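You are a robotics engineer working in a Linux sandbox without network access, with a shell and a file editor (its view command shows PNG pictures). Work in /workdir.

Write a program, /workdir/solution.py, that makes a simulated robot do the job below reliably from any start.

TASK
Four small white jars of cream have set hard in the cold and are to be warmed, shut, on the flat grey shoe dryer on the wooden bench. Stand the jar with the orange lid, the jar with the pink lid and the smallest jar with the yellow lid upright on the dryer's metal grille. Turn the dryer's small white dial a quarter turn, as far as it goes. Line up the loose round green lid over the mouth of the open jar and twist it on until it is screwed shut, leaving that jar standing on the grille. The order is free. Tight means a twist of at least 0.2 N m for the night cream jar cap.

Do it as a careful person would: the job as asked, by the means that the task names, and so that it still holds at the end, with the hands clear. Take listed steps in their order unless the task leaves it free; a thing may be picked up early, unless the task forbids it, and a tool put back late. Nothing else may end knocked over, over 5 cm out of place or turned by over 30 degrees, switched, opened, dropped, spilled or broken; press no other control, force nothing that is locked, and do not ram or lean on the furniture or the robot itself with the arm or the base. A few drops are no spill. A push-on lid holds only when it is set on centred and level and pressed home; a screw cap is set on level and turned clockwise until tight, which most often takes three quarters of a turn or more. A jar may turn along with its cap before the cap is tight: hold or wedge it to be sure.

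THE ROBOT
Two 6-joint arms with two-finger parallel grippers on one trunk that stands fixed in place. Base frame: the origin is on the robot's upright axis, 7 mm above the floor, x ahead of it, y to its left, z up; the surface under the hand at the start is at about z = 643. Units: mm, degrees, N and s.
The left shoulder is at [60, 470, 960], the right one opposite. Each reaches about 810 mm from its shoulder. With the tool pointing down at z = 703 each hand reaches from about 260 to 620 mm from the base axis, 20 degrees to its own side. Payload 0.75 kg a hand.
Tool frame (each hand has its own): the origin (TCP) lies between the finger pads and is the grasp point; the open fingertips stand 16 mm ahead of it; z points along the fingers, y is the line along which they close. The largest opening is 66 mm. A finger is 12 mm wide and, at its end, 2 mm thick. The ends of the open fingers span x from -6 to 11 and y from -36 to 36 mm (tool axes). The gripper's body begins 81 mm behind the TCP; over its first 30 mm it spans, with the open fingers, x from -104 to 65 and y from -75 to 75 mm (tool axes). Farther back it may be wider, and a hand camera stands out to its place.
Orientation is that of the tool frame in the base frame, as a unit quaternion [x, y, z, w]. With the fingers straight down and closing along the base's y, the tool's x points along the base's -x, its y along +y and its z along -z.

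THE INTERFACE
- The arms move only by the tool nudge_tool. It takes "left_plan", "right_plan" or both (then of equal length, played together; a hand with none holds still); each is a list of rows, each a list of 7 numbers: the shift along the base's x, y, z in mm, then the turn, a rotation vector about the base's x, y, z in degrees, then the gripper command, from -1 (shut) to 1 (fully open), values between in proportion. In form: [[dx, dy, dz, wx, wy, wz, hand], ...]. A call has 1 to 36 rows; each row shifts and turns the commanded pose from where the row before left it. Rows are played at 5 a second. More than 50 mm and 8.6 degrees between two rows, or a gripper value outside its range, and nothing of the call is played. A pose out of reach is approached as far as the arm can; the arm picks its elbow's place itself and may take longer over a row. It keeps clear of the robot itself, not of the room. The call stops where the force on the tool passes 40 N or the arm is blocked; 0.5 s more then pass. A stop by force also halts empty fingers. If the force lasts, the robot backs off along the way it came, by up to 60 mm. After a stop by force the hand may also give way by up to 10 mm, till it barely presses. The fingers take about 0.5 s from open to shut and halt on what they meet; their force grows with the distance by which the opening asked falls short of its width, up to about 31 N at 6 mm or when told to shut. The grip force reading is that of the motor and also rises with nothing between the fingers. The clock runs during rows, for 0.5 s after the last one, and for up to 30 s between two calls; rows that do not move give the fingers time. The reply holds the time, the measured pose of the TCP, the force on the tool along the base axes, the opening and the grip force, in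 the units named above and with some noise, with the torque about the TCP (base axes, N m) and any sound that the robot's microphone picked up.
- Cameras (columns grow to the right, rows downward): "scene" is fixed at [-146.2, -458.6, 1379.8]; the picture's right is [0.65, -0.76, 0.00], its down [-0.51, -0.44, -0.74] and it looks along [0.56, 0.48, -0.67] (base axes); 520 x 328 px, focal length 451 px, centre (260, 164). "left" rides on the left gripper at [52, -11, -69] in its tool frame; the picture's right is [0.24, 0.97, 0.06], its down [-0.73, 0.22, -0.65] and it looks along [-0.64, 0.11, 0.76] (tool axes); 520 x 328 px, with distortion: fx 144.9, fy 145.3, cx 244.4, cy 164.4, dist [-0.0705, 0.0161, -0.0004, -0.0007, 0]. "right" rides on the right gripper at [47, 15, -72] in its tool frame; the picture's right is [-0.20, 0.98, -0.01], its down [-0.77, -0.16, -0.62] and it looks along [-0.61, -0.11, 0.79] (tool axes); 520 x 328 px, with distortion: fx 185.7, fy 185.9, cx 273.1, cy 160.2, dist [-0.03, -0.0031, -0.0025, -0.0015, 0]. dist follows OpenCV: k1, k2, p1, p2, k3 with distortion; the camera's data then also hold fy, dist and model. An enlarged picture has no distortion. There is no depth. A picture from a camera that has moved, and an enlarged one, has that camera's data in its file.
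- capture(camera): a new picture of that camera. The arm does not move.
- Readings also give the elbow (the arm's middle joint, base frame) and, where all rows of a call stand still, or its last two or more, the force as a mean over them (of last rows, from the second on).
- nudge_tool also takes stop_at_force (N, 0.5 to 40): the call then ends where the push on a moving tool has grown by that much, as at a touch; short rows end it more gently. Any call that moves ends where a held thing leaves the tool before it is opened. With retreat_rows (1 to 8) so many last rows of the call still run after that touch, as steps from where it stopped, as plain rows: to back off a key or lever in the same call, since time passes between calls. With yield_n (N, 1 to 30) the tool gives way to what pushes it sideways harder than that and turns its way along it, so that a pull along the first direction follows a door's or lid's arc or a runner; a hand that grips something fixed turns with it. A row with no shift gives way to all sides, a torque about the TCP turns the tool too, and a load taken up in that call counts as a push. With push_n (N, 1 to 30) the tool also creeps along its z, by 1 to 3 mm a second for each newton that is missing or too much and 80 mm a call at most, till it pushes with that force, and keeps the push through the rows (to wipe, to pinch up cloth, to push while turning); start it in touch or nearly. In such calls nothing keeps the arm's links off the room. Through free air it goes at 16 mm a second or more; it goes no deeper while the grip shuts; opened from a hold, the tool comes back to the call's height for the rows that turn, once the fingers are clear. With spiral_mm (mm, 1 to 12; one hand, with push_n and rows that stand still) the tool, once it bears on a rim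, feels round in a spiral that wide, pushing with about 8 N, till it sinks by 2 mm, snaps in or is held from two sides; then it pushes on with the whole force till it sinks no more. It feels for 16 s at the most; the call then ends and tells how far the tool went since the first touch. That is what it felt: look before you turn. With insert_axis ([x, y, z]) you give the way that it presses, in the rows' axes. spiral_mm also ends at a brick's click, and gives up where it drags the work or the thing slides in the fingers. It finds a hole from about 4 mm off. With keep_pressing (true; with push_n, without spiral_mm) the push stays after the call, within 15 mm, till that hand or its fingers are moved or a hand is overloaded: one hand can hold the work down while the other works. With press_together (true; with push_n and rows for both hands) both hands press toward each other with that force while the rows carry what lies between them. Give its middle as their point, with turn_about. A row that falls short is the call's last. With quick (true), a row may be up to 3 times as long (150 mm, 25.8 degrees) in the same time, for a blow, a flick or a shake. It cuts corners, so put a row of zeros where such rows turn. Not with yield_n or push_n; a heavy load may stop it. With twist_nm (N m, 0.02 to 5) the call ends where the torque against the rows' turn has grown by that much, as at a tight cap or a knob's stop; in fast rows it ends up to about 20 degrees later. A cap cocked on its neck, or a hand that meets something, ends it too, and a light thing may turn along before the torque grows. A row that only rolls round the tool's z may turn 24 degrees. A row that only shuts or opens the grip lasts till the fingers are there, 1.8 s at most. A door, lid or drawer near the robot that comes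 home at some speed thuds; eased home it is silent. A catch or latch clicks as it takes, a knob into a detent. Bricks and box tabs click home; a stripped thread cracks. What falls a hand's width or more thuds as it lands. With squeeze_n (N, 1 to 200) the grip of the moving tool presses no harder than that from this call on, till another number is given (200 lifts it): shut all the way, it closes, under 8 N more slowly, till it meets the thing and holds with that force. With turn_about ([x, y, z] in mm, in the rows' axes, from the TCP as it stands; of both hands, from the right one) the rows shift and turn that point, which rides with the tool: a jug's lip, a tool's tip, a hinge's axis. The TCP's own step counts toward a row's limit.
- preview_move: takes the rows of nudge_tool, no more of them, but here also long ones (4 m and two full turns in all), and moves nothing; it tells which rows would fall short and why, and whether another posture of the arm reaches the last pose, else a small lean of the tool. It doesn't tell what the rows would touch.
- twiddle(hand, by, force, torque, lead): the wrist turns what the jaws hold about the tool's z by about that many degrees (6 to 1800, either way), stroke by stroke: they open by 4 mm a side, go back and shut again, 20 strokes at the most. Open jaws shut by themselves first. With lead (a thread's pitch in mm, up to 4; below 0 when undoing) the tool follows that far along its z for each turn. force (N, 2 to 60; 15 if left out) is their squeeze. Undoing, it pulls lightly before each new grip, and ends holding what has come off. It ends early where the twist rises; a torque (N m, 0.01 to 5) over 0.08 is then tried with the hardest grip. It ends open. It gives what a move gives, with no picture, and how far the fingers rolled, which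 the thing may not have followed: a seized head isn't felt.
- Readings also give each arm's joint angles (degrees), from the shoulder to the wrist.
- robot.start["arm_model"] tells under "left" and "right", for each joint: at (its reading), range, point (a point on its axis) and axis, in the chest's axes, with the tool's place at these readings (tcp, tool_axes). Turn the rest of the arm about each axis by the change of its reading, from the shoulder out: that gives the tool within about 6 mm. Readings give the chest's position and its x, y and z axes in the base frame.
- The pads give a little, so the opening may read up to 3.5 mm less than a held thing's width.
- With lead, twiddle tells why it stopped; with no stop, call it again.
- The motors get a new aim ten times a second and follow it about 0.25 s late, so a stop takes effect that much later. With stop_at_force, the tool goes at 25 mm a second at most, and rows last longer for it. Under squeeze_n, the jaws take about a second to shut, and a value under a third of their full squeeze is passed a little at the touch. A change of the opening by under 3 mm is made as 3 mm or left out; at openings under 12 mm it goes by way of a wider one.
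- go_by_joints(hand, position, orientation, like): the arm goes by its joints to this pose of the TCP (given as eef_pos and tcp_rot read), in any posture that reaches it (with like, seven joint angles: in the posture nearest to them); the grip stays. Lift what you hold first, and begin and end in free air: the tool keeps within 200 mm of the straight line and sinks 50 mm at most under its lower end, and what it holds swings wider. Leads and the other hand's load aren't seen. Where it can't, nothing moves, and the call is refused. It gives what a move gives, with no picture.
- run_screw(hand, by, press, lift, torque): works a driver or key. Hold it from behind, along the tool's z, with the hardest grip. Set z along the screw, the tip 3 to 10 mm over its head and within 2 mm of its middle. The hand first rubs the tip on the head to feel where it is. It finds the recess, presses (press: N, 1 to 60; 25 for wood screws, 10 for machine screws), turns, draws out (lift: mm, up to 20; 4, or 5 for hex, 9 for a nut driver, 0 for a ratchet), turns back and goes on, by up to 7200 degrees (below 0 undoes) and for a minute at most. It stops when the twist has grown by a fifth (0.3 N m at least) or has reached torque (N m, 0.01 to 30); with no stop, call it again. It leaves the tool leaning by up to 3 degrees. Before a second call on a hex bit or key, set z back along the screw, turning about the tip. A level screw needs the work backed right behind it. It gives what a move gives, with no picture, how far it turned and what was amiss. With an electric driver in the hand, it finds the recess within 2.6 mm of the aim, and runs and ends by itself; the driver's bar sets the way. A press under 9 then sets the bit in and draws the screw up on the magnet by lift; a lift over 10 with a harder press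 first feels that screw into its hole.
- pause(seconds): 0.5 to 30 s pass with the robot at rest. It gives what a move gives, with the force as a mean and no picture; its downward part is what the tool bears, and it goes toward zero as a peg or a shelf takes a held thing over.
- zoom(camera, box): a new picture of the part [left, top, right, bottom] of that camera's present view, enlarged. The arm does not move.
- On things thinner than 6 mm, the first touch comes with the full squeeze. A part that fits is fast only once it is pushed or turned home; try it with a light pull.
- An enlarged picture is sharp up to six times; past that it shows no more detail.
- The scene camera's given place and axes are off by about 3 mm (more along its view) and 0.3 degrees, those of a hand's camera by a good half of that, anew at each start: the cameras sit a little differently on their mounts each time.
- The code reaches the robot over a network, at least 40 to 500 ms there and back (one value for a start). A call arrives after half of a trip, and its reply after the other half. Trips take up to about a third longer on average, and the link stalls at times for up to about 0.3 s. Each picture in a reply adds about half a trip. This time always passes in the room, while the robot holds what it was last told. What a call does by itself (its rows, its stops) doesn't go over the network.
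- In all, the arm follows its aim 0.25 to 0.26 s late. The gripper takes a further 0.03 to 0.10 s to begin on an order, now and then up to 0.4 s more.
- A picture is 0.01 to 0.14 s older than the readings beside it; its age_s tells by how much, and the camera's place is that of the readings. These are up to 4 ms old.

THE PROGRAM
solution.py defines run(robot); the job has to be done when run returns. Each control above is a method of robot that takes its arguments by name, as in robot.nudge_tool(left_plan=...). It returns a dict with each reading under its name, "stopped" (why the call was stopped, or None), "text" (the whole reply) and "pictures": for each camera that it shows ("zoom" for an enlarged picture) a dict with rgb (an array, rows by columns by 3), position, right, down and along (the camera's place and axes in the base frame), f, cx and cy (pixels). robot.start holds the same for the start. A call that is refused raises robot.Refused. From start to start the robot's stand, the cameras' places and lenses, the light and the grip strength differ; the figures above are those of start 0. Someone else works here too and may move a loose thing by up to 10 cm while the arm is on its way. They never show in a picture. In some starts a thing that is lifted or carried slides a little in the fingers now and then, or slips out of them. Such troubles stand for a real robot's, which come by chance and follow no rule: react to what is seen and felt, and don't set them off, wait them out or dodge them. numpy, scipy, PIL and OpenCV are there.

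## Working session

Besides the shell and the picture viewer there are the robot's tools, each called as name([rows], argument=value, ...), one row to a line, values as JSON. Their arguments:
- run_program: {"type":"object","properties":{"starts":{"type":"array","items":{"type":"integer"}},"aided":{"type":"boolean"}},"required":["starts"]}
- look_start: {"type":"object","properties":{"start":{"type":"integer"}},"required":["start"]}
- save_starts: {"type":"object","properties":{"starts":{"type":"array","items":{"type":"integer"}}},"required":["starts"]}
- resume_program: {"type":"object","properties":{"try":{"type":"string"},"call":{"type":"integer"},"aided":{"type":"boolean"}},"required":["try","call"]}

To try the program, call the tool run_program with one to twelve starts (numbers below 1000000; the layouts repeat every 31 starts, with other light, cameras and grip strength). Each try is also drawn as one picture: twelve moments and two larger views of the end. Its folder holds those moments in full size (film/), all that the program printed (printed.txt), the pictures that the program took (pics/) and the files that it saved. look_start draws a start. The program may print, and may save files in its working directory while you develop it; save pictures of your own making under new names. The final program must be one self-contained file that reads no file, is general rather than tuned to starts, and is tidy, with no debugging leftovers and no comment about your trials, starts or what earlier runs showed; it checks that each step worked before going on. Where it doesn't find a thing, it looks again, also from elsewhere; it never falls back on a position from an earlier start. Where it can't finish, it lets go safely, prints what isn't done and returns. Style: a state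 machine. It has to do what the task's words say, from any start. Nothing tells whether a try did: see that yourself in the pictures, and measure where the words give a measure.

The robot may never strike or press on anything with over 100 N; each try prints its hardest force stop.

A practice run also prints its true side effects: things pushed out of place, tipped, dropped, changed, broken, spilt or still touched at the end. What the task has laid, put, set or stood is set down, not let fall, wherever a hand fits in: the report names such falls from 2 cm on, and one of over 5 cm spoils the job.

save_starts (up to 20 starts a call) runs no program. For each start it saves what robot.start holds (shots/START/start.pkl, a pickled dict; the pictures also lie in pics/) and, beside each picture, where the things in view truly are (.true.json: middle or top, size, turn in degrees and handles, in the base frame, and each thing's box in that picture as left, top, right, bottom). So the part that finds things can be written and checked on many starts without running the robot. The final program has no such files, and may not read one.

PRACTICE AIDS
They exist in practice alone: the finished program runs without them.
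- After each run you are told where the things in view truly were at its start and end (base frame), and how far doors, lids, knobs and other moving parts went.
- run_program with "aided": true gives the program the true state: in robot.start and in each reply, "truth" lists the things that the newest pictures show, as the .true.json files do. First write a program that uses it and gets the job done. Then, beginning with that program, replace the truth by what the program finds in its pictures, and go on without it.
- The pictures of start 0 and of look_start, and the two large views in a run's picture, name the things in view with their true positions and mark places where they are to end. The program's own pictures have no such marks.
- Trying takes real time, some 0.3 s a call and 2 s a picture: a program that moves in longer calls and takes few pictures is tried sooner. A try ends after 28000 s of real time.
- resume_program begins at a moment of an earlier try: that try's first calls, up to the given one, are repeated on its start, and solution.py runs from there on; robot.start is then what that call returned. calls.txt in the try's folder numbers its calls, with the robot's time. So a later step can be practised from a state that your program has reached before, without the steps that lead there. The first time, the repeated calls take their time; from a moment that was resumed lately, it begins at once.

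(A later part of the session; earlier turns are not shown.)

View /workdir/tmp/g.png

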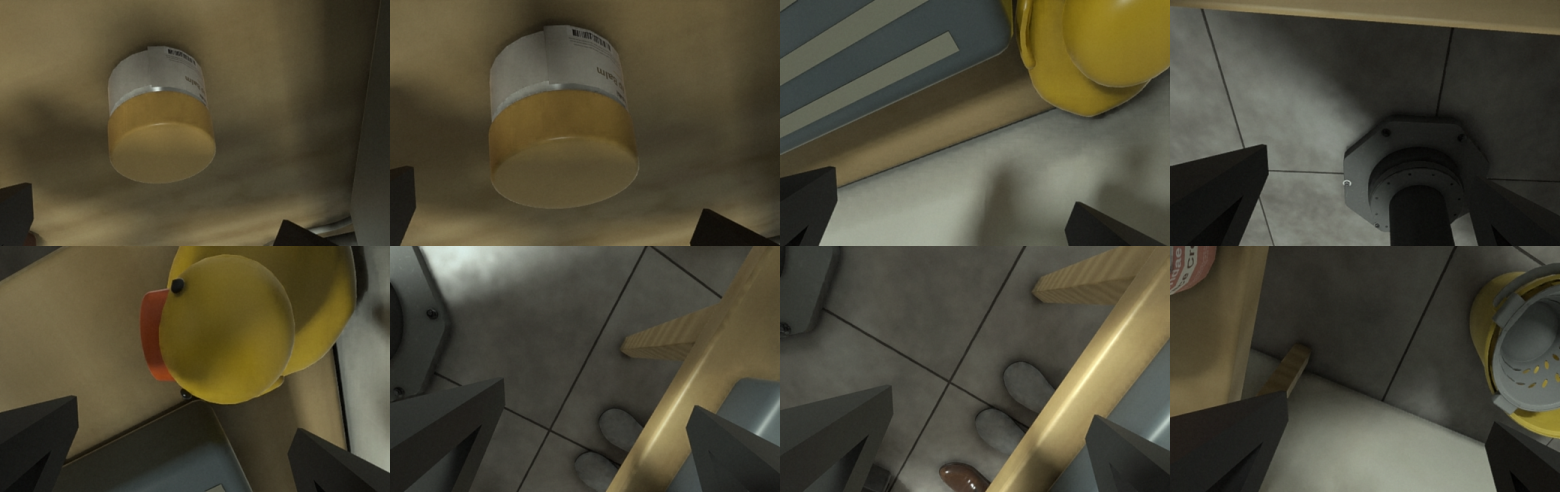

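```bash
cd /workdir; wc -l src/*.py; cat src/a_vision.py
```

```text
  622 src/a_vision.py
  344 src/b_arm.py
  901 src/c_job.py
  102 src/x_dev.py
 1969 total
"""Warm four jars of cream on a shoe dryer.

The program screws the green lid on the open jar, stands the other three jars on the grille and
turns the dial. The slats of the grille tell both hands where they truly are; the things are found
by their colours and outlines. Lengths are in mm and angles in degrees. The dryer's frame has its
origin on the middle of the grille, u (x) along the slats toward the console and v (y) to the back.
"""
import copy
import itertools
import math
from collections import Counter, namedtuple
from enum import Enum, auto

import cv2
import numpy as np
from scipy.optimize import least_squares
from scipy.spatial.transform import Rotation

UP = np.array([0.0, 0.0, 1.0])
DOWN = np.diag([-1.0, 1.0, -1.0])

# The dryer and what surrounds it, in the dryer's frame.
GRILLE_HEIGHT = 700.0
SLAT_PITCH = 20.0
SLAT_V = np.arange(15) * SLAT_PITCH - 136.5
SLAT_HALF_WIDTH = 4.5
SLAT_HALF_LENGTH = 130.0
BENCH = -50.0
BENCH_SPANS = (-222.0, 460.0), (-189.0, 225.0)
DIAL_TOP = np.array([185.0, -110.0, 58.0])
FIXTURES = [
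    ((-150, -160, BENCH), (220, 160, 0)),  # housing
    ((150, -160, BENCH), (220, 160, 40)),  # console
    ((-900, -900, -900), (900, 900, BENCH)),  # bench
    ((425, -900, BENCH), (900, 900, 160)),  # the bench's far end, where other things stand
    ((215, 185, BENCH), (330, 900, 200)),  # plug and cord
    ((-900, 240, BENCH), (900, 900, 900)),  # wall
    ((-2000, -600, -900), (-720, 900, 900)),  # the room's side, where the water heater hangs
]

# The things. A colour is a chroma against the grille's grey, with its spread along and across its hue.
Thing = namedtuple("Thing", "name radius height colour spread length", defaults=[0.0])
PINK = Thing("the jar with the pink lid", 28.95, 52.8, (0.41, 0.34), (0.18, 0.09))
ORANGE = Thing("the jar with the orange lid", 24.95, 54.8, (0.52, 0.85), (0.32, 0.15))
YELLOW = Thing("the jar with the yellow lid", 18.95, 32.8, (0.18, 0.78), (0.25, 0.09))
LID = Thing("the green lid", 27.95, 12.5, (-0.49, -0.21), (0.2, 0.12))
OPEN_JAR = Thing("the open jar", 27.0, 54.0, (0.04, 0.06), (0.25, 0.15))
SHUT_JAR = LID._replace(name="the jar with the green lid", height=58.3)
DIAL = OPEN_JAR._replace(name="the dial", radius=14.0, height=15.8)
BENCH_JARS = ORANGE, YELLOW, PINK
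THINGS = *BENCH_JARS, LID, OPEN_JAR, SHUT_JAR
# A jar on its side has a length, and the middle of its lid counts as its top.
LYING = {jar: jar._replace(height=jar.radius, length=jar.height) for jar in (SHUT_JAR, *BENCH_JARS)}
MOUTH = 23.15, 1.4  # radius of the foil in the open jar's top, and its depth

# The robot: its platform in the base frame, its hand in the tool's frame, and its soft joints.
PLATFORM = (-300, -605, 775), (185, 605, 840)
FULL_OPENING = 66.0
FINGERTIP = np.array([3.4, 0.0, 16.0])
FINGER_EDGES = (-2, -21, -28, -20), (9, 23, 29, 20), (33, 38, 40, 40), (35.5, 55, 61, 61)
HAND_BOXES = [
    ((-20, -76, -99), (24, 76, -79)),  # rail
    ((24, -24, -93), (62, 24, -71)),  # camera
    ((-114, -23, -140), (-38, 23, -97)),  # bracket
    ((-42, -42, -200), (42, 42, -120)),  # wrist
]
JOINT_PLAY = np.array([0.06, 0.92, 0.22, 0.04, 0.06, 0.08])
JOINT_ERROR = np.array([0.7, 0.5, 0.4, 2.0, 1.3, 2.0])
JOINT_GIVE = np.array([0.0, 0.22, 0.25, 0.0, 0.0, 0.0])


# ------------------------------------------------------------------------------ geometry


def unit(v):
    return v / np.linalg.norm(v)


def rot(vector):
    """Rotation matrix of a rotation vector in degrees."""
    return Rotation.from_rotvec(np.asarray(vector, float), degrees=True).as_matrix()


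def rotvec(matrix):
    return Rotation.from_matrix(matrix).as_rotvec(degrees=True)


def wrap(degrees):
    return (degrees + 180.0) % 360.0 - 180.0


def heading(v):
    return math.degrees(math.atan2(v[1], v[0]))


def swing(a, b):
    """The rotation vector that takes direction a to direction b."""
    axis = np.cross(a, b)
    size = np.linalg.norm(axis)
    return axis / max(size, 1e-9) * math.degrees(math.atan2(size, a @ b))


def circle(axis, count):
    """Unit vectors evenly spaced round an axis."""
    first = unit(np.cross(axis, [1.0, 0.3, 0.1]))
    angles = np.arange(count) * 2 * np.pi / count
    return np.outer(np.cos(angles), first) + np.outer(np.sin(angles), np.cross(axis, first))


def soften(misses, scale):
    """Residuals for a least-squares fit in which misses beyond scale count ever less."""
    return np.sign(misses) * scale * np.sqrt(np.log1p((misses / scale) ** 2))


def cube(middle, half):
    return middle + half * np.stack(np.meshgrid(*[[-1.0, 0.0, 1.0]] * 3), -1).reshape(-1, 3)


class Pose:
    """A rigid transform: a place p and axes R."""

    def __init__(self, p, R):
        self.p = np.array(p, float)
        self.R = np.array(R, float)

    def __matmul__(self, other):
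        return Pose(self.apply(other.p), self.R @ other.R)

    def inv(self):
        return Pose(-self.R.T @ self.p, self.R.T)

    def apply(self, points):
        return np.asarray(points, float) @ self.R.T + self.p

    def local(self, points):
        return (np.asarray(points, float) - self.p) @ self.R

    def moved(self, shift=(0, 0, 0), turn=(0, 0, 0), about=None):
        """This pose turned about a point (its own origin by default), then shifted."""
        about = self.p if about is None else np.asarray(about, float)
        Q = rot(turn)
        return Pose(about + Q @ (self.p - about) + shift, Q @ self.R)


def pick(image, px):
    """Values of image at pixel coordinates; NaN outside the picture."""
    flat = np.nan_to_num(px - 0.5, nan=-10.0).clip(-10, 1e4).reshape(-1, 2).astype(np.float32)
    grid = np.pad(flat, ((0, -len(flat) % 256), (0, 0))).reshape(-1, 256, 2)
    out = cv2.remap(image, grid, None, cv2.INTER_LINEAR, borderValue=(np.nan,) * 4)
    return out.reshape(grid.size // 2, -1)[:len(flat)].reshape(px.shape[:-1] + image.shape[2:])


class View:
    """A picture with its lens and the camera's pose as it was read."""

    def __init__(self, picture):
        axes = np.column_stack([picture["right"], picture["down"], picture["along"]])
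        self.pose = Pose(picture["position"], Rotation.from_matrix(axes).as_matrix())
        self.rgb = np.asarray(picture["rgb"])
        self.height, self.width = self.rgb.shape[:2]
        self.f = np.array([picture["f"], picture.get("fy", picture["f"])], float)
        self.centre = np.array([picture["cx"], picture["cy"]], float)
        self.dist = np.array(picture.get("dist", np.zeros(5)), float)
        self.plain = self.rgb.astype(np.float32) / 255.0
        self.log = np.log(self.rgb.astype(np.float32) + 6.0)

    def project(self, points, pose):
        """Pixel coordinates of points for a camera at pose; NaN where out of the lens's field."""
        q = pose.local(points)
        depth = np.where(q[..., 2] > 1.0, q[..., 2], np.nan)
        x, y = q[..., 0] / depth, q[..., 1] / depth
        if self.dist.any():
            k1, k2, p1, p2, k3 = self.dist
            r2 = x * x + y * y
            r2 = np.where(r2 < 4.0, r2, np.nan)
            gain = 1 + r2 * (k1 + r2 * (k2 + r2 * k3))
            x, y = (x * gain + 2 * p1 * x * y + p2 * (r2 + 2 * x * x),
                    y * gain + p1 * (r2 + 2 * y * y) + 2 * p2 * x * y)
        return np.stack([x, y], -1) * self.f + self.centre

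    def sample(self, image, points, pose):
        """Values of image at the points' projections; NaN outside the picture."""
        return pick(image, self.project(points, pose))

    def slat_image(self):
        """High where the surface is brighter and warmer, as the slats are against the housing."""
        warm = cv2.GaussianBlur(self.log[..., 0] - self.log[..., 2], (0, 0), 0.7)
        return self.log.mean(2) + 2.0 * warm


def plane_grid(us, vs, z=0.0):
    u, v = np.meshgrid(us, vs)
    return np.stack([u, v, np.full_like(u, z)], -1)


def stripes(flat, step):
    """The stripes of a flattened picture, with shading and strong edges evened out."""
    seen = np.isfinite(flat).astype(np.float32)
    flat = np.nan_to_num(flat)
    sigma = 0.4 * SLAT_PITCH / step

    def mean(image):
        return cv2.GaussianBlur(image * seen, (0, 0), sigma) / (cv2.GaussianBlur(seen, (0, 0), sigma) + 1e-3)

    band = flat - mean(flat)
    return band / np.sqrt(mean(band * band) + 0.05 ** 2) * seen


def stripe_peak(band, step, max_turn, max_scale):
    """Strength, direction (degrees off the rows' normal) and relative period of the stripes."""
    size = 512
    spectrum = np.abs(np.fft.rfft2(band.T, (size, size)))
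    fu = np.fft.fftfreq(size, step)[:, None]
    fv = np.fft.rfftfreq(size, step)[None, :]
    period = 1.0 / (np.hypot(fu, fv) * SLAT_PITCH + 1e-9)
    turn = np.degrees(np.arctan2(-fu, fv))
    spectrum[(np.abs(turn) > max_turn) | (np.abs(period - 1) > max_scale)] = 0
    i = np.unravel_index(spectrum.argmax(), spectrum.shape)
    return spectrum[i], turn[i], period[i]


def coarse_grille(view, pose, pivot, max_tilt):
    """Camera pose in the dryer's frame to within a few mm, from a guess that is degrees off."""
    image, step = view.slat_image(), 2.5
    span = np.arange(-170.0, 171.0, step)
    grid = plane_grid(span, span)

    def trial(tilt):
        band = stripes(view.sample(image, grid, pose.moved(turn=[*tilt, 0], about=pivot)), step)
        return stripe_peak(band, step, 12.0, 0.15)

    tilt = np.zeros(2)
    for reach, count in ((max_tilt, 7), (max_tilt / 4, 5), (max_tilt / 12, 3)) if max_tilt else ():
        offsets = np.linspace(-reach, reach, count)
        tilts = [tilt + (a, b) for a in offsets for b in offsets]
        tilt = max(tilts, key=lambda t: trial(t)[0])
    _, turn, period = trial(tilt)
    pose = pose.moved(turn=[*tilt, -turn], about=pivot)
    return pose.moved(shift=[0, 0, pose.p[2] * (1 / period - 1)])


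def spot_dryer(view):
    """Rough pose of the grille, from the strongest patch of stripes at about its height."""
    step = 4.0
    xs, ys = np.arange(100.0, 1100.0, step), np.arange(-1100.0, 1100.0, step)
    grid = plane_grid(xs, ys, GRILLE_HEIGHT)
    band = stripes(view.sample(view.slat_image(), grid, view.pose), step)
    best = (0.0,)
    for yaw in np.arange(-180.0, 0.0, 3.0):
        across = rot([0, 0, yaw])[:, 1]
        phase = (grid @ across * 2 * np.pi / SLAT_PITCH).astype(np.float32)
        power = np.hypot(*(cv2.blur(band * wave(phase), (50, 50)) for wave in (np.cos, np.sin)))
        i = np.unravel_index(power.argmax(), power.shape)
        if power[i] > best[0]:
            best = power[i], grid[i], yaw + (0.0 if grid[i] @ across > 0 else 180.0)
    return Pose(best[1], rot([0, 0, best[2]])) if best[0] > 0.1 else None


def place_slats(view, pose, reach):
    """The camera's pose shifted along the grille so that all the stripes fall on slats."""
    step = 2.0
    us, vs = np.arange(-130.0, 131.0, step), np.arange(-146.0, 154.0, step)
    wide = [np.arange(t[0] - reach, t[-1] + reach + 1, step) for t in (us, vs)]
    flat = view.sample(view.slat_image(), plane_grid(*wide), pose)
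    band, seen = stripes(flat, step), np.isfinite(flat).astype(np.float32)
    wave = np.tile(np.cos(2 * np.pi * (vs - SLAT_V[0]) / SLAT_PITCH)[:, None], len(us)).astype(np.float32)
    match, cover = (cv2.matchTemplate(a, b, cv2.TM_CCORR) for a, b in ((band, wave), (seen, wave * wave)))
    score = match - 0.5 * match.max() / cover.max() * cover
    shifts = plane_grid(*[np.arange(-reach, reach + 1, step)] * 2)
    score -= 0.01 * score.max() * np.linalg.norm(shifts, axis=-1) / SLAT_PITCH
    return pose.moved(-shifts[np.unravel_index(score.argmax(), score.shape)])


def best_match(profiles, template, step):
    """Offset from the middle, correlation and contrast of template's best match in each profile."""
    template = template - template.mean()
    template /= np.linalg.norm(template)
    windows = np.lib.stride_tricks.sliding_window_view(profiles, len(template), -1)
    gain = windows @ template
    spread = windows.std(-1) * math.sqrt(len(template))
    match = np.nan_to_num(gain / (spread + 0.01), nan=-1.0)
    i = match.argmax(-1)[..., None].clip(1, match.shape[-1] - 2)
    a, b, c = (np.take_along_axis(match, i + k, -1)[..., 0] for k in (-1, 0, 1))
    is_peak = (b >= a) & (b >= c) & (a > -1) & (c > -1)
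    fraction = (0.5 * (a - c) / np.minimum(a - 2 * b + c, -1e-9)).clip(-1, 1)
    offset = (i[..., 0] + fraction - (match.shape[-1] - 1) / 2) * step
    contrast = np.nan_to_num(np.take_along_axis(gain, i, -1)[..., 0]) / math.sqrt(len(template))
    return offset, np.where(is_peak, b, -1.0), contrast


def slat_marks(view, image, pose, reach, end_reach):
    """Points seen on the slats' middle lines and ends: (points, axis measured, true value)."""
    step = 0.5
    us = np.arange(-115.0, 116.0, 10.0)
    t = np.arange(-13 - reach, 13.01 + reach, step)
    u, v, du, dv = np.meshgrid(us, SLAT_V, np.linspace(-4, 4, 5), t, indexing="ij")
    profiles = view.sample(image, np.stack([u + du, v + dv, 0 * u], -1), pose).mean(2)
    t = np.arange(-13, 13.01, step)
    offset, match, contrast = best_match(profiles, np.clip(SLAT_HALF_WIDTH - np.abs(t), -1, 1), step)
    good = (match > 0.8) & (contrast > 0.03)
    u, v = u[:, :, 0, 0][good], v[:, :, 0, 0][good]
    lines = np.column_stack([u, v + offset[good], 0 * u, np.ones_like(u), v])

    t = np.arange(-10 - end_reach, 10.01 + end_reach, step)
    across = np.array([-11, -9, -2.5, -1, 1, 2.5, 9, 11])
    side, v, dv, du = np.meshgrid([-1.0, 1.0], SLAT_V, across, t, indexing="ij")
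    values = view.sample(image, np.stack([side * (SLAT_HALF_LENGTH + du), v + dv, 0 * v], -1), pose)
    profiles = np.einsum("ijkl,k->ijl", values, np.where(np.abs(across) < 5, 0.25, -0.25))
    offset, match, contrast = best_match(profiles, np.clip(-np.arange(-10, 10.01, step), -1, 1), step)
    outside = (side[:, :, 0] * 0 + t > offset[..., None] + 3) & (t < offset[..., None] + 10)
    rest = np.abs(np.nansum(profiles * outside, -1)) / np.maximum(outside.sum(-1), 1)
    good = (match > 0.8) & (contrast > 0.03) & (rest < 0.7 * contrast)
    good[1] &= pose.p[0] - SLAT_HALF_LENGTH < 0.45 * pose.p[2]  # or else the console hides these ends
    side, v = side[:, :, 0, 0][good], v[:, :, 0, 0][good]
    ends = np.column_stack([side * (SLAT_HALF_LENGTH + offset[good]), v, 0 * v, 0 * v, side * SLAT_HALF_LENGTH])
    return lines, ends


def fit_grille(view, pose, pivot, prior):
    """Refine the camera's pose in the dryer's frame on the slats. Returns pose and marks used."""
    image, guess, x = view.slat_image(), pose, np.zeros(6)
    for reach, end_reach, soft in ((6, 4, 1.0), (5, np.clip(prior[0], 4, 20), 1.0), (3, 4, 0.5), (2, 2, 0.3)):
        lines, ends = slat_marks(view, image, pose, reach, end_reach)
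        marks = np.vstack([lines, ends])
        if len(lines) < 25:
            return None
        rays = pose.local(marks[:, :3])
        axis, rows = marks[:, 3].astype(int), np.arange(len(marks))
< truncated lines 335-354 >
...image = view.slat_image()
    us, vs = np.arange(-120.0, 121.0, 4.0), SLAT_V[0] + SLAT_PITCH * np.arange(-2, len(SLAT_V) + 2)

    def at(outward):
        grids = [plane_grid(us + du, vs + np.sign(vs) * outward) for du in (-1.5, 0, 1.5)]
        return view.sample(image, grids, pose).mean(0)

    usual = np.nanmedian((at(0) - at(-10))[3:-3]).clip(0.03)
    inner, outer = (at(0) - at(-10)) / usual, (at(0) - at(10)) / usual
    alike = 1.5 - np.maximum(np.abs(at(0) - at(-20)), np.abs(at(6) - at(-14))) / usual
    rows = sum(np.nan_to_num(np.minimum(inner, test).clip(0, 1), nan=0.5).mean(1) for test in (outer, alike))
    return int(np.convolve(rows, np.ones(len(SLAT_V)), "valid").argmax()) - 2


def search_grille(view, pose, pivot, prior, max_tilt, reach):
    """Like fit_grille, from a guess that may be degrees and centimetres off. It may be out by a whole slat."""
    return fit_grille(view, place_slats(view, coarse_grille(view, pose, pivot, max_tilt), reach), pivot, prior)


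def fall(differences):
    """How much an image of one channel falls off, or how much one of three channels changes."""
    differences = np.nan_to_num(differences)
    return differences[..., 0] if differences.shape[-1] == 1 else np.sqrt((differences ** 2).mean(-1))


def edge_offsets(image, px, normals, reach, least):
    """How far along each normal image falls most steeply; NaN where it falls by less than least."""
    t = np.arange(-reach - 3.0, reach + 3.01, 0.5)[:, None]
    lines = [(px + normals[:, ::-1] * [side, -side])[:, None] + t * normals[:, None] for side in (-1.0, 0.0, 1.0)]
    profiles = pick(np.atleast_3d(image), np.array(lines)).mean(0)
    kernel = np.array([1, 2, 3, 4, 4, 3, 0, -3, -4, -4, -3, -2, -1]) / 17.0
    falls = fall(np.lib.stride_tricks.sliding_window_view(profiles, len(kernel), 1) @ kernel)
    i = falls.argmax(1).clip(1, falls.shape[1] - 2)
    a, b, c = (falls[np.arange(len(i)), i + k] for k in (-1, 0, 1))
    offset = (i + (0.5 * (a - c) / np.minimum(a - 2 * b + c, -1e-9)).clip(-1, 1)) * 0.5 - reach
    return np.where((b > least) & (b >= a) & (b >= c), offset, np.nan)


def edge_pixels(view, camera, points, tangents, inner):
    """Pixels of points on an outline, and its normals there, pointing away from the inner points."""
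    px = view.project(points, camera)
    normals = (view.project(points + 0.2 * tangents, camera) - px)[:, ::-1] * [1, -1]
    normals /= np.linalg.norm(normals, axis=1, keepdims=True) + 1e-12
    return px, normals * np.sign(((px - view.project(inner, camera)) * normals).sum(1))[:, None]


def fit_shape(view, camera, image, least, shape, shifts, spread):
    """Fit shape(x) -> (points, tangents, inner points) to where image falls off outward by least or more.

    The first three parameters shift the shape. The fit starts from the best of the given shifts and
    ends on the edges of the plain picture. Returns x and which points of the outline lie on an edge.
    """
    x = np.zeros(len(spread))
    points, tangents, inner = shape(x)
    mm = view.f[0] / max(camera.local(points)[:, 2].mean(), 30.0)
    smooth = np.atleast_3d(cv2.GaussianBlur(image, (0, 0), max(0.6 * mm, 0.5)))
    normals = edge_pixels(view, camera, points, tangents, inner)[1] * max(mm, 1.0)
    px = view.project(points + shifts[:, None], camera)
    falls = fall(pick(smooth, px - normals) - pick(smooth, px + normals))
    x[:3] = shifts[np.tanh(falls / (2 * least)).mean(1).argmax()]
    for reach in (2.5, 1.4, 0.9, 0.4):
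        if reach < 1.0:
            image, least = view.plain, 0.02
        px, normals = edge_pixels(view, camera, *shape(x))
        edges = px + normals * edge_offsets(image, px, normals, math.ceil(max(reach * mm, 2.0)), least)[:, None]

        def misses(x):
            return ((edges - view.project(shape(x)[0], camera)) * normals).sum(1) / mm

        def residuals(step):
            return np.r_[2.0 * soften(np.nan_to_num(misses(x + step)), max(reach / 5, 0.5 / mm)), (x + step) / spread]

        x = x + least_squares(residuals, np.zeros(len(x)), max_nfev=15).x
    return x, np.abs(misses(x)) < max(1.2 / mm, 0.35)


def lattice(*spans):
    """All combinations of the given values, one in each row."""
    return np.stack(np.meshgrid(*spans), -1).reshape(-1, len(spans)).astype(float)


def finger_outline(width):
    """Points on the edges of both fingertips in the tool's frame, their tangents and inner points."""
    points, tangents, inner = [], [], []
    for side in (-1.0, 1.0):
        y = side * width / 2
        for origin, way, first, last in (([3.4, y, 16], [1, 0, 0], -3.8, 3.8),
                                         ([-1.57, y, 16], [-0.136, 0, -1], 2, 20),
                                         ([8.37, y + 2.25 * side, 16], [0.204, 0.424 * side, -1], 1, 12)):
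            points += [np.add(origin, t * np.array(way)) for t in np.linspace(first, last, 12)]
            tangents += [way] * 12
            inner += [[3.4, y + 3 * side, 8]] * 12
    return np.array(points), np.array(tangents, float), np.array(inner)


def fit_mount(view, mount, width):
    """The camera's true pose on the hand, from where it sees the fingertips; None if unsure."""
    points, tangents, inner = finger_outline(width)
    span = np.arange(-8.0, 8.1)
    shift, found = fit_shape(view, mount, -view.log.mean(2), 0.12, lambda x: (points + x, tangents, inner + x),
                             lattice(span, span, span[::2]), [10.0] * 3)
    found = found.reshape(6, -1).mean(1)
    return mount.moved(-shift) if found.mean() > 0.7 and min(found[0], found[3]) > 0.4 else None


def round_outline(eye, top, axis, profile, count=72):
    """Outline, seen from eye, of a round thing whose profile is a list of (radius, depth below its top)."""
    outward = circle(axis, count)
    radius, depth = np.array(profile, float).T
    widest = ((radius - (outward @ (eye - top))[:, None]) / ((eye - top) @ axis + depth)).argmax(1)
    middles = top - np.outer(depth[widest], axis)
    return middles + outward * radius[widest, None], np.cross(axis, outward), middles


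def lid_profile(radius):
    return [(radius - 1.2, 0.0), (radius - 0.5, 0.3), (radius - 0.2, 1.0), (radius - 0.2, LID.height)]


def chroma(view):
    """Colour without brightness: red against green, and both against blue."""
    r, g, b = np.moveaxis(view.log, -1, 0)
    return cv2.GaussianBlur(np.stack([r - g, (r + g) / 2 - b], -1), (0, 0), 0.8)


def colour_cast(view, camera):
    """The chroma of the grille's grey, for a camera placed in the dryer's frame."""
    span = np.arange(-120.0, 121.0, 5.0)
    return np.nanmedian(view.sample(chroma(view), plane_grid(span, span), camera).reshape(-1, 2), 0)


def colour_match(colours, thing):
    """From 0 to 1: how well chromas fit the thing's."""
    along = unit(np.array(thing.colour))
    off = (colours - thing.colour) @ np.array([along, along[::-1] * [1, -1]]).T / thing.spread
    return np.nan_to_num(np.exp(-0.5 * (off ** 2).sum(-1)))


def likeness(colours, own):
    """From 0 to 1: how well each row of chromas fits its own one."""
    distance = np.linalg.norm(colours - own[..., None, :], axis=-1)
    return np.exp(-0.5 * (distance / (0.06 + 0.14 * np.linalg.norm(own, axis=-1, keepdims=True))) ** 2)


def lid_scores(view, camera, colours, thing, tops):
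    """How much each place looks like an even disc of the thing's size and colour."""
    around = circle(UP, 20)
    disc = np.vstack([around * 0.8, around[::2] * 0.45]) * thing.radius
    inside = view.sample(colours, tops[:, None] + disc, camera)
    own = np.median(np.nan_to_num(inside), 1)
    near_side = ((camera.p - tops) @ around.T > 0)[..., None]
    rim = view.sample(colours, tops[:, None] + around * (thing.radius + 5) - near_side * LID.height * UP, camera)
    contrast = np.nan_to_num(likeness(inside, own)).mean(1) - np.nan_to_num(likeness(rim, own), nan=0.5).mean(1)
    return np.sqrt(colour_match(own, thing)) * contrast


def mouth_scores(view, camera, colours, thing, tops):
    """How much each place looks like the smooth grey disc of foil in the open jar's top."""
    image, around, radius = cv2.GaussianBlur(view.log, (0, 0), 0.7), circle(UP, 20), MOUTH[0]

    def ring(size, depth=MOUTH[1]):
        return view.sample(image, tops[:, None] + around * size - UP * depth, camera)

    inside = np.array([ring(radius * share) for share in (0.87, 0.65, 0.43, 0.2)])
    rough = np.maximum(fall(inside[:-1] - inside[1:]), fall(inside - np.roll(inside, 1, 2))[:-1])
    smooth = (np.exp(-0.5 * (rough / 0.09) ** 2) * np.isfinite(inside[0, ..., 0])).mean((0, 2))
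    edge = np.tanh(np.maximum(fall(ring(radius + 2.1) - inside[0]), fall(ring(radius + 5.6) - inside[0])) / 0.15)
    grey = colour_match(view.sample(colours, tops[:, None] + 8.0 * around, camera).mean(1), thing)
    return (smooth * edge.mean(1)) ** 2 * grey


def ray_depths(eye, rays, middles, axes, radius, ends):
    """For each cylinder, how far each ray goes before it meets it; infinite where it doesn't."""
    origins = eye - middles
    along, slope = (origins * axes).sum(1, keepdims=True), axes @ rays.T + 1e-9
    a, b = 1.0 - slope ** 2, origins @ rays.T - along * slope
    root = np.sqrt((b * b - a * ((origins ** 2).sum(1, keepdims=True) - along ** 2 - radius ** 2)).clip(0))
    faces = np.array([(end - along) / slope for end in ends])
    enter, leave = np.maximum((-b - root) / a, faces.min(0)), np.minimum((root - b) / a, faces.max(0))
    return np.where(enter < leave, enter, np.inf)


def fit_lying(view, camera, thing, middle, axis=None):
    """Fit a jar on its side to the patch of colour at middle. Returns how well, its lid's middle and its axis."""
    across = circle(unit(middle - camera.p), 4)[:2]
    points = middle + lattice(*[np.linspace(-1.8, 1.8, 44)] * 2) @ across * thing.radius
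    rays = (points - camera.p) / np.linalg.norm(points - camera.p, axis=1, keepdims=True)
    colours, blue = chroma(view), np.nan_to_num(view.sample(view.log, points, camera)[:, 2])
    own = np.median(view.sample(colours, cube(middle, 2.5), camera), 0)
    patch = likeness(view.sample(colours, points, camera), own) > 0.45
    white = np.tanh(blue - np.median(blue))
    half, best = LID.height / 2, UP * (0.0 if axis is None else heading(axis))
    for step, turns in ((0.25 * thing.radius, np.arange(0.0, 360.0, 20.0)), (2.0, np.arange(0.0, 360.0, 15.0)),
                        (0.7, np.arange(-10.0, 11.0, 2.5))):
        trials = best + lattice(*[np.arange(-3, 4) * step] * 2, turns if axis is None else [0.0])
        middles, axes = middle + trials * [1, 1, 0], rot(trials * UP)[:, :, 0]
        lid = ray_depths(camera.p, rays, middles, axes, thing.radius, (half, -half))
        body = ray_depths(camera.p, rays, middles, axes, thing.radius - 2.0, (-half, half - thing.length))
        shared = ((lid < body) & patch).sum(1) / ((lid < body) | patch).sum(1)
        i = (shared + 0.1 * (body < lid) @ white / (1 + (body < lid).sum(1))).argmax()
        best = trials[i]
    return shared[i], middles[i], axes[i]


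def lying_scores(view, camera, colours, thing, tops):
    """How much the likeliest patches of the thing's colour look like the lid of a jar on its side."""
    own = np.median(np.nan_to_num(view.sample(colours, tops[:, None] + 3.0 * circle(UP, 8), camera)), 1)
    near, far = (likeness(view.sample(colours, tops[:, None] + size * thing.radius * circle(UP, 20), camera), own)
                 for size in (0.45, 1.7))
    blobs = np.sqrt(colour_match(own, thing)) * np.nan_to_num(np.sqrt(near.mean(1)) - 2.0 * far.mean(1))
    scores = np.zeros(len(tops))
    for _ in range(3):
        i = blobs.argmax()
        if blobs[i] > 0.2:
            scores[i] = colour_match(own[i], thing) ** 0.1 * fit_lying(view, camera, thing, tops[i])[0] - 0.35
        blobs[np.linalg.norm(tops - tops[i], axis=1) < 1.5 * thing.radius] = 0.0
    return scores


def place_scores(view, camera, cast, thing, tops):
    """For each of the places, how much it looks like the top of the thing, up to 1."""
    colours = chroma(view) - cast.astype(np.float32)
    rate = mouth_scores if thing is OPEN_JAR else lying_scores if thing.length else lid_scores
    likely = np.argsort(-colour_match(view.sample(colours, tops, camera), thing))[:20000 if thing is OPEN_JAR else 5000]
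    scores = np.zeros(len(tops))
    scores[likely] = rate(view, camera, colours, thing, tops[likely])
    return scores


def fit_lid(view, camera, thing, tops, axis, reach, tilt):
    """Top and axis of a lid that is within reach (mm) of one of the tops, and within tilt (degrees); or None."""
    colours, top = chroma(view), tops[0]
    own = np.median(np.nan_to_num(view.sample(colours, top + 0.4 * thing.radius * circle(axis, 16), camera)), 0)
    image = -np.tanh(np.linalg.norm(colours - own, axis=-1) / np.clip(0.6 * np.linalg.norm(own), 0.3, 0.5))
    sideways = circle(axis, 4)[:2]
    span = np.arange(-reach, reach + 0.1, 1.5)
    shifts = lattice(span, span) @ circle(unit(top - camera.p), 4)[:2]

    def shape(x):
        return round_outline(camera.p, top + x[:3], rot(x[3:] @ sideways) @ axis, lid_profile(thing.radius))

    most, best = 0.5, None
    for top in tops:
        x, found = fit_shape(view, camera, image, 0.15, shape, shifts, [10.0] * 3 + [tilt] * 2)
        if found.mean() > most:
            most, best = found.mean(), (top + x[:3], rot(x[3:] @ sideways) @ axis)
        if most > 0.88:
            break
    return best


def fit_mouth(view, camera, top):
    """Top and axis of the open jar, which is within a few mm of the guess; None if it isn't."""
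    span = np.arange(-5.0, 5.1)
    x, found = fit_shape(view, camera, view.log, 0.05, lambda x: round_outline(camera.p, top + x, UP, [MOUTH]),
                         lattice(span, span, [-2.0, 0.0, 2.0]), [5.0, 5.0, 0.7])
    return (top + x, UP) if found.mean() > 0.4 else None


def fit_dial(view, camera, top):
    """The middle of the dial's top and the way that its black bar points; None if they don't show."""
    light, span = view.log.mean(2), np.arange(-18.0, 18.1, 1.2)
    profile = [(DIAL.radius - 1.7, 0.0), (DIAL.radius + 0.1, DIAL.height)]
    x, found = fit_shape(view, camera, light, 0.15, lambda x: round_outline(camera.p, top + x, UP, profile),
                         lattice(span, span, np.arange(-10.0, 11.0, 5.0)), [10.0, 10.0, 4.0])
    grid = plane_grid(*[np.arange(-11.0, 11.1, 0.2)] * 2)
    values = np.where(np.linalg.norm(grid, axis=-1) < 11.0, view.sample(light, top + x + grid, camera), np.nan)
    black, white = np.nanpercentile(values, [3, 50])
    if found.mean() < 0.3 or not white - black > 0.6:
        return None
    blobs = cv2.connectedComponents(np.uint8(values < 0.6 * black + 0.4 * white))[1]
    bar = grid[blobs == np.bincount(blobs[blobs > 0]).argmax()]
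    _, spread, ways = np.linalg.svd(bar - bar.mean(0), full_matrices=False)
    if not 150 < len(bar) < 1200 or spread[0] < 2.0 * spread[1]:
        return None
    return top + x, ways[0] * np.sign(ways[0] @ bar.mean(0))
```

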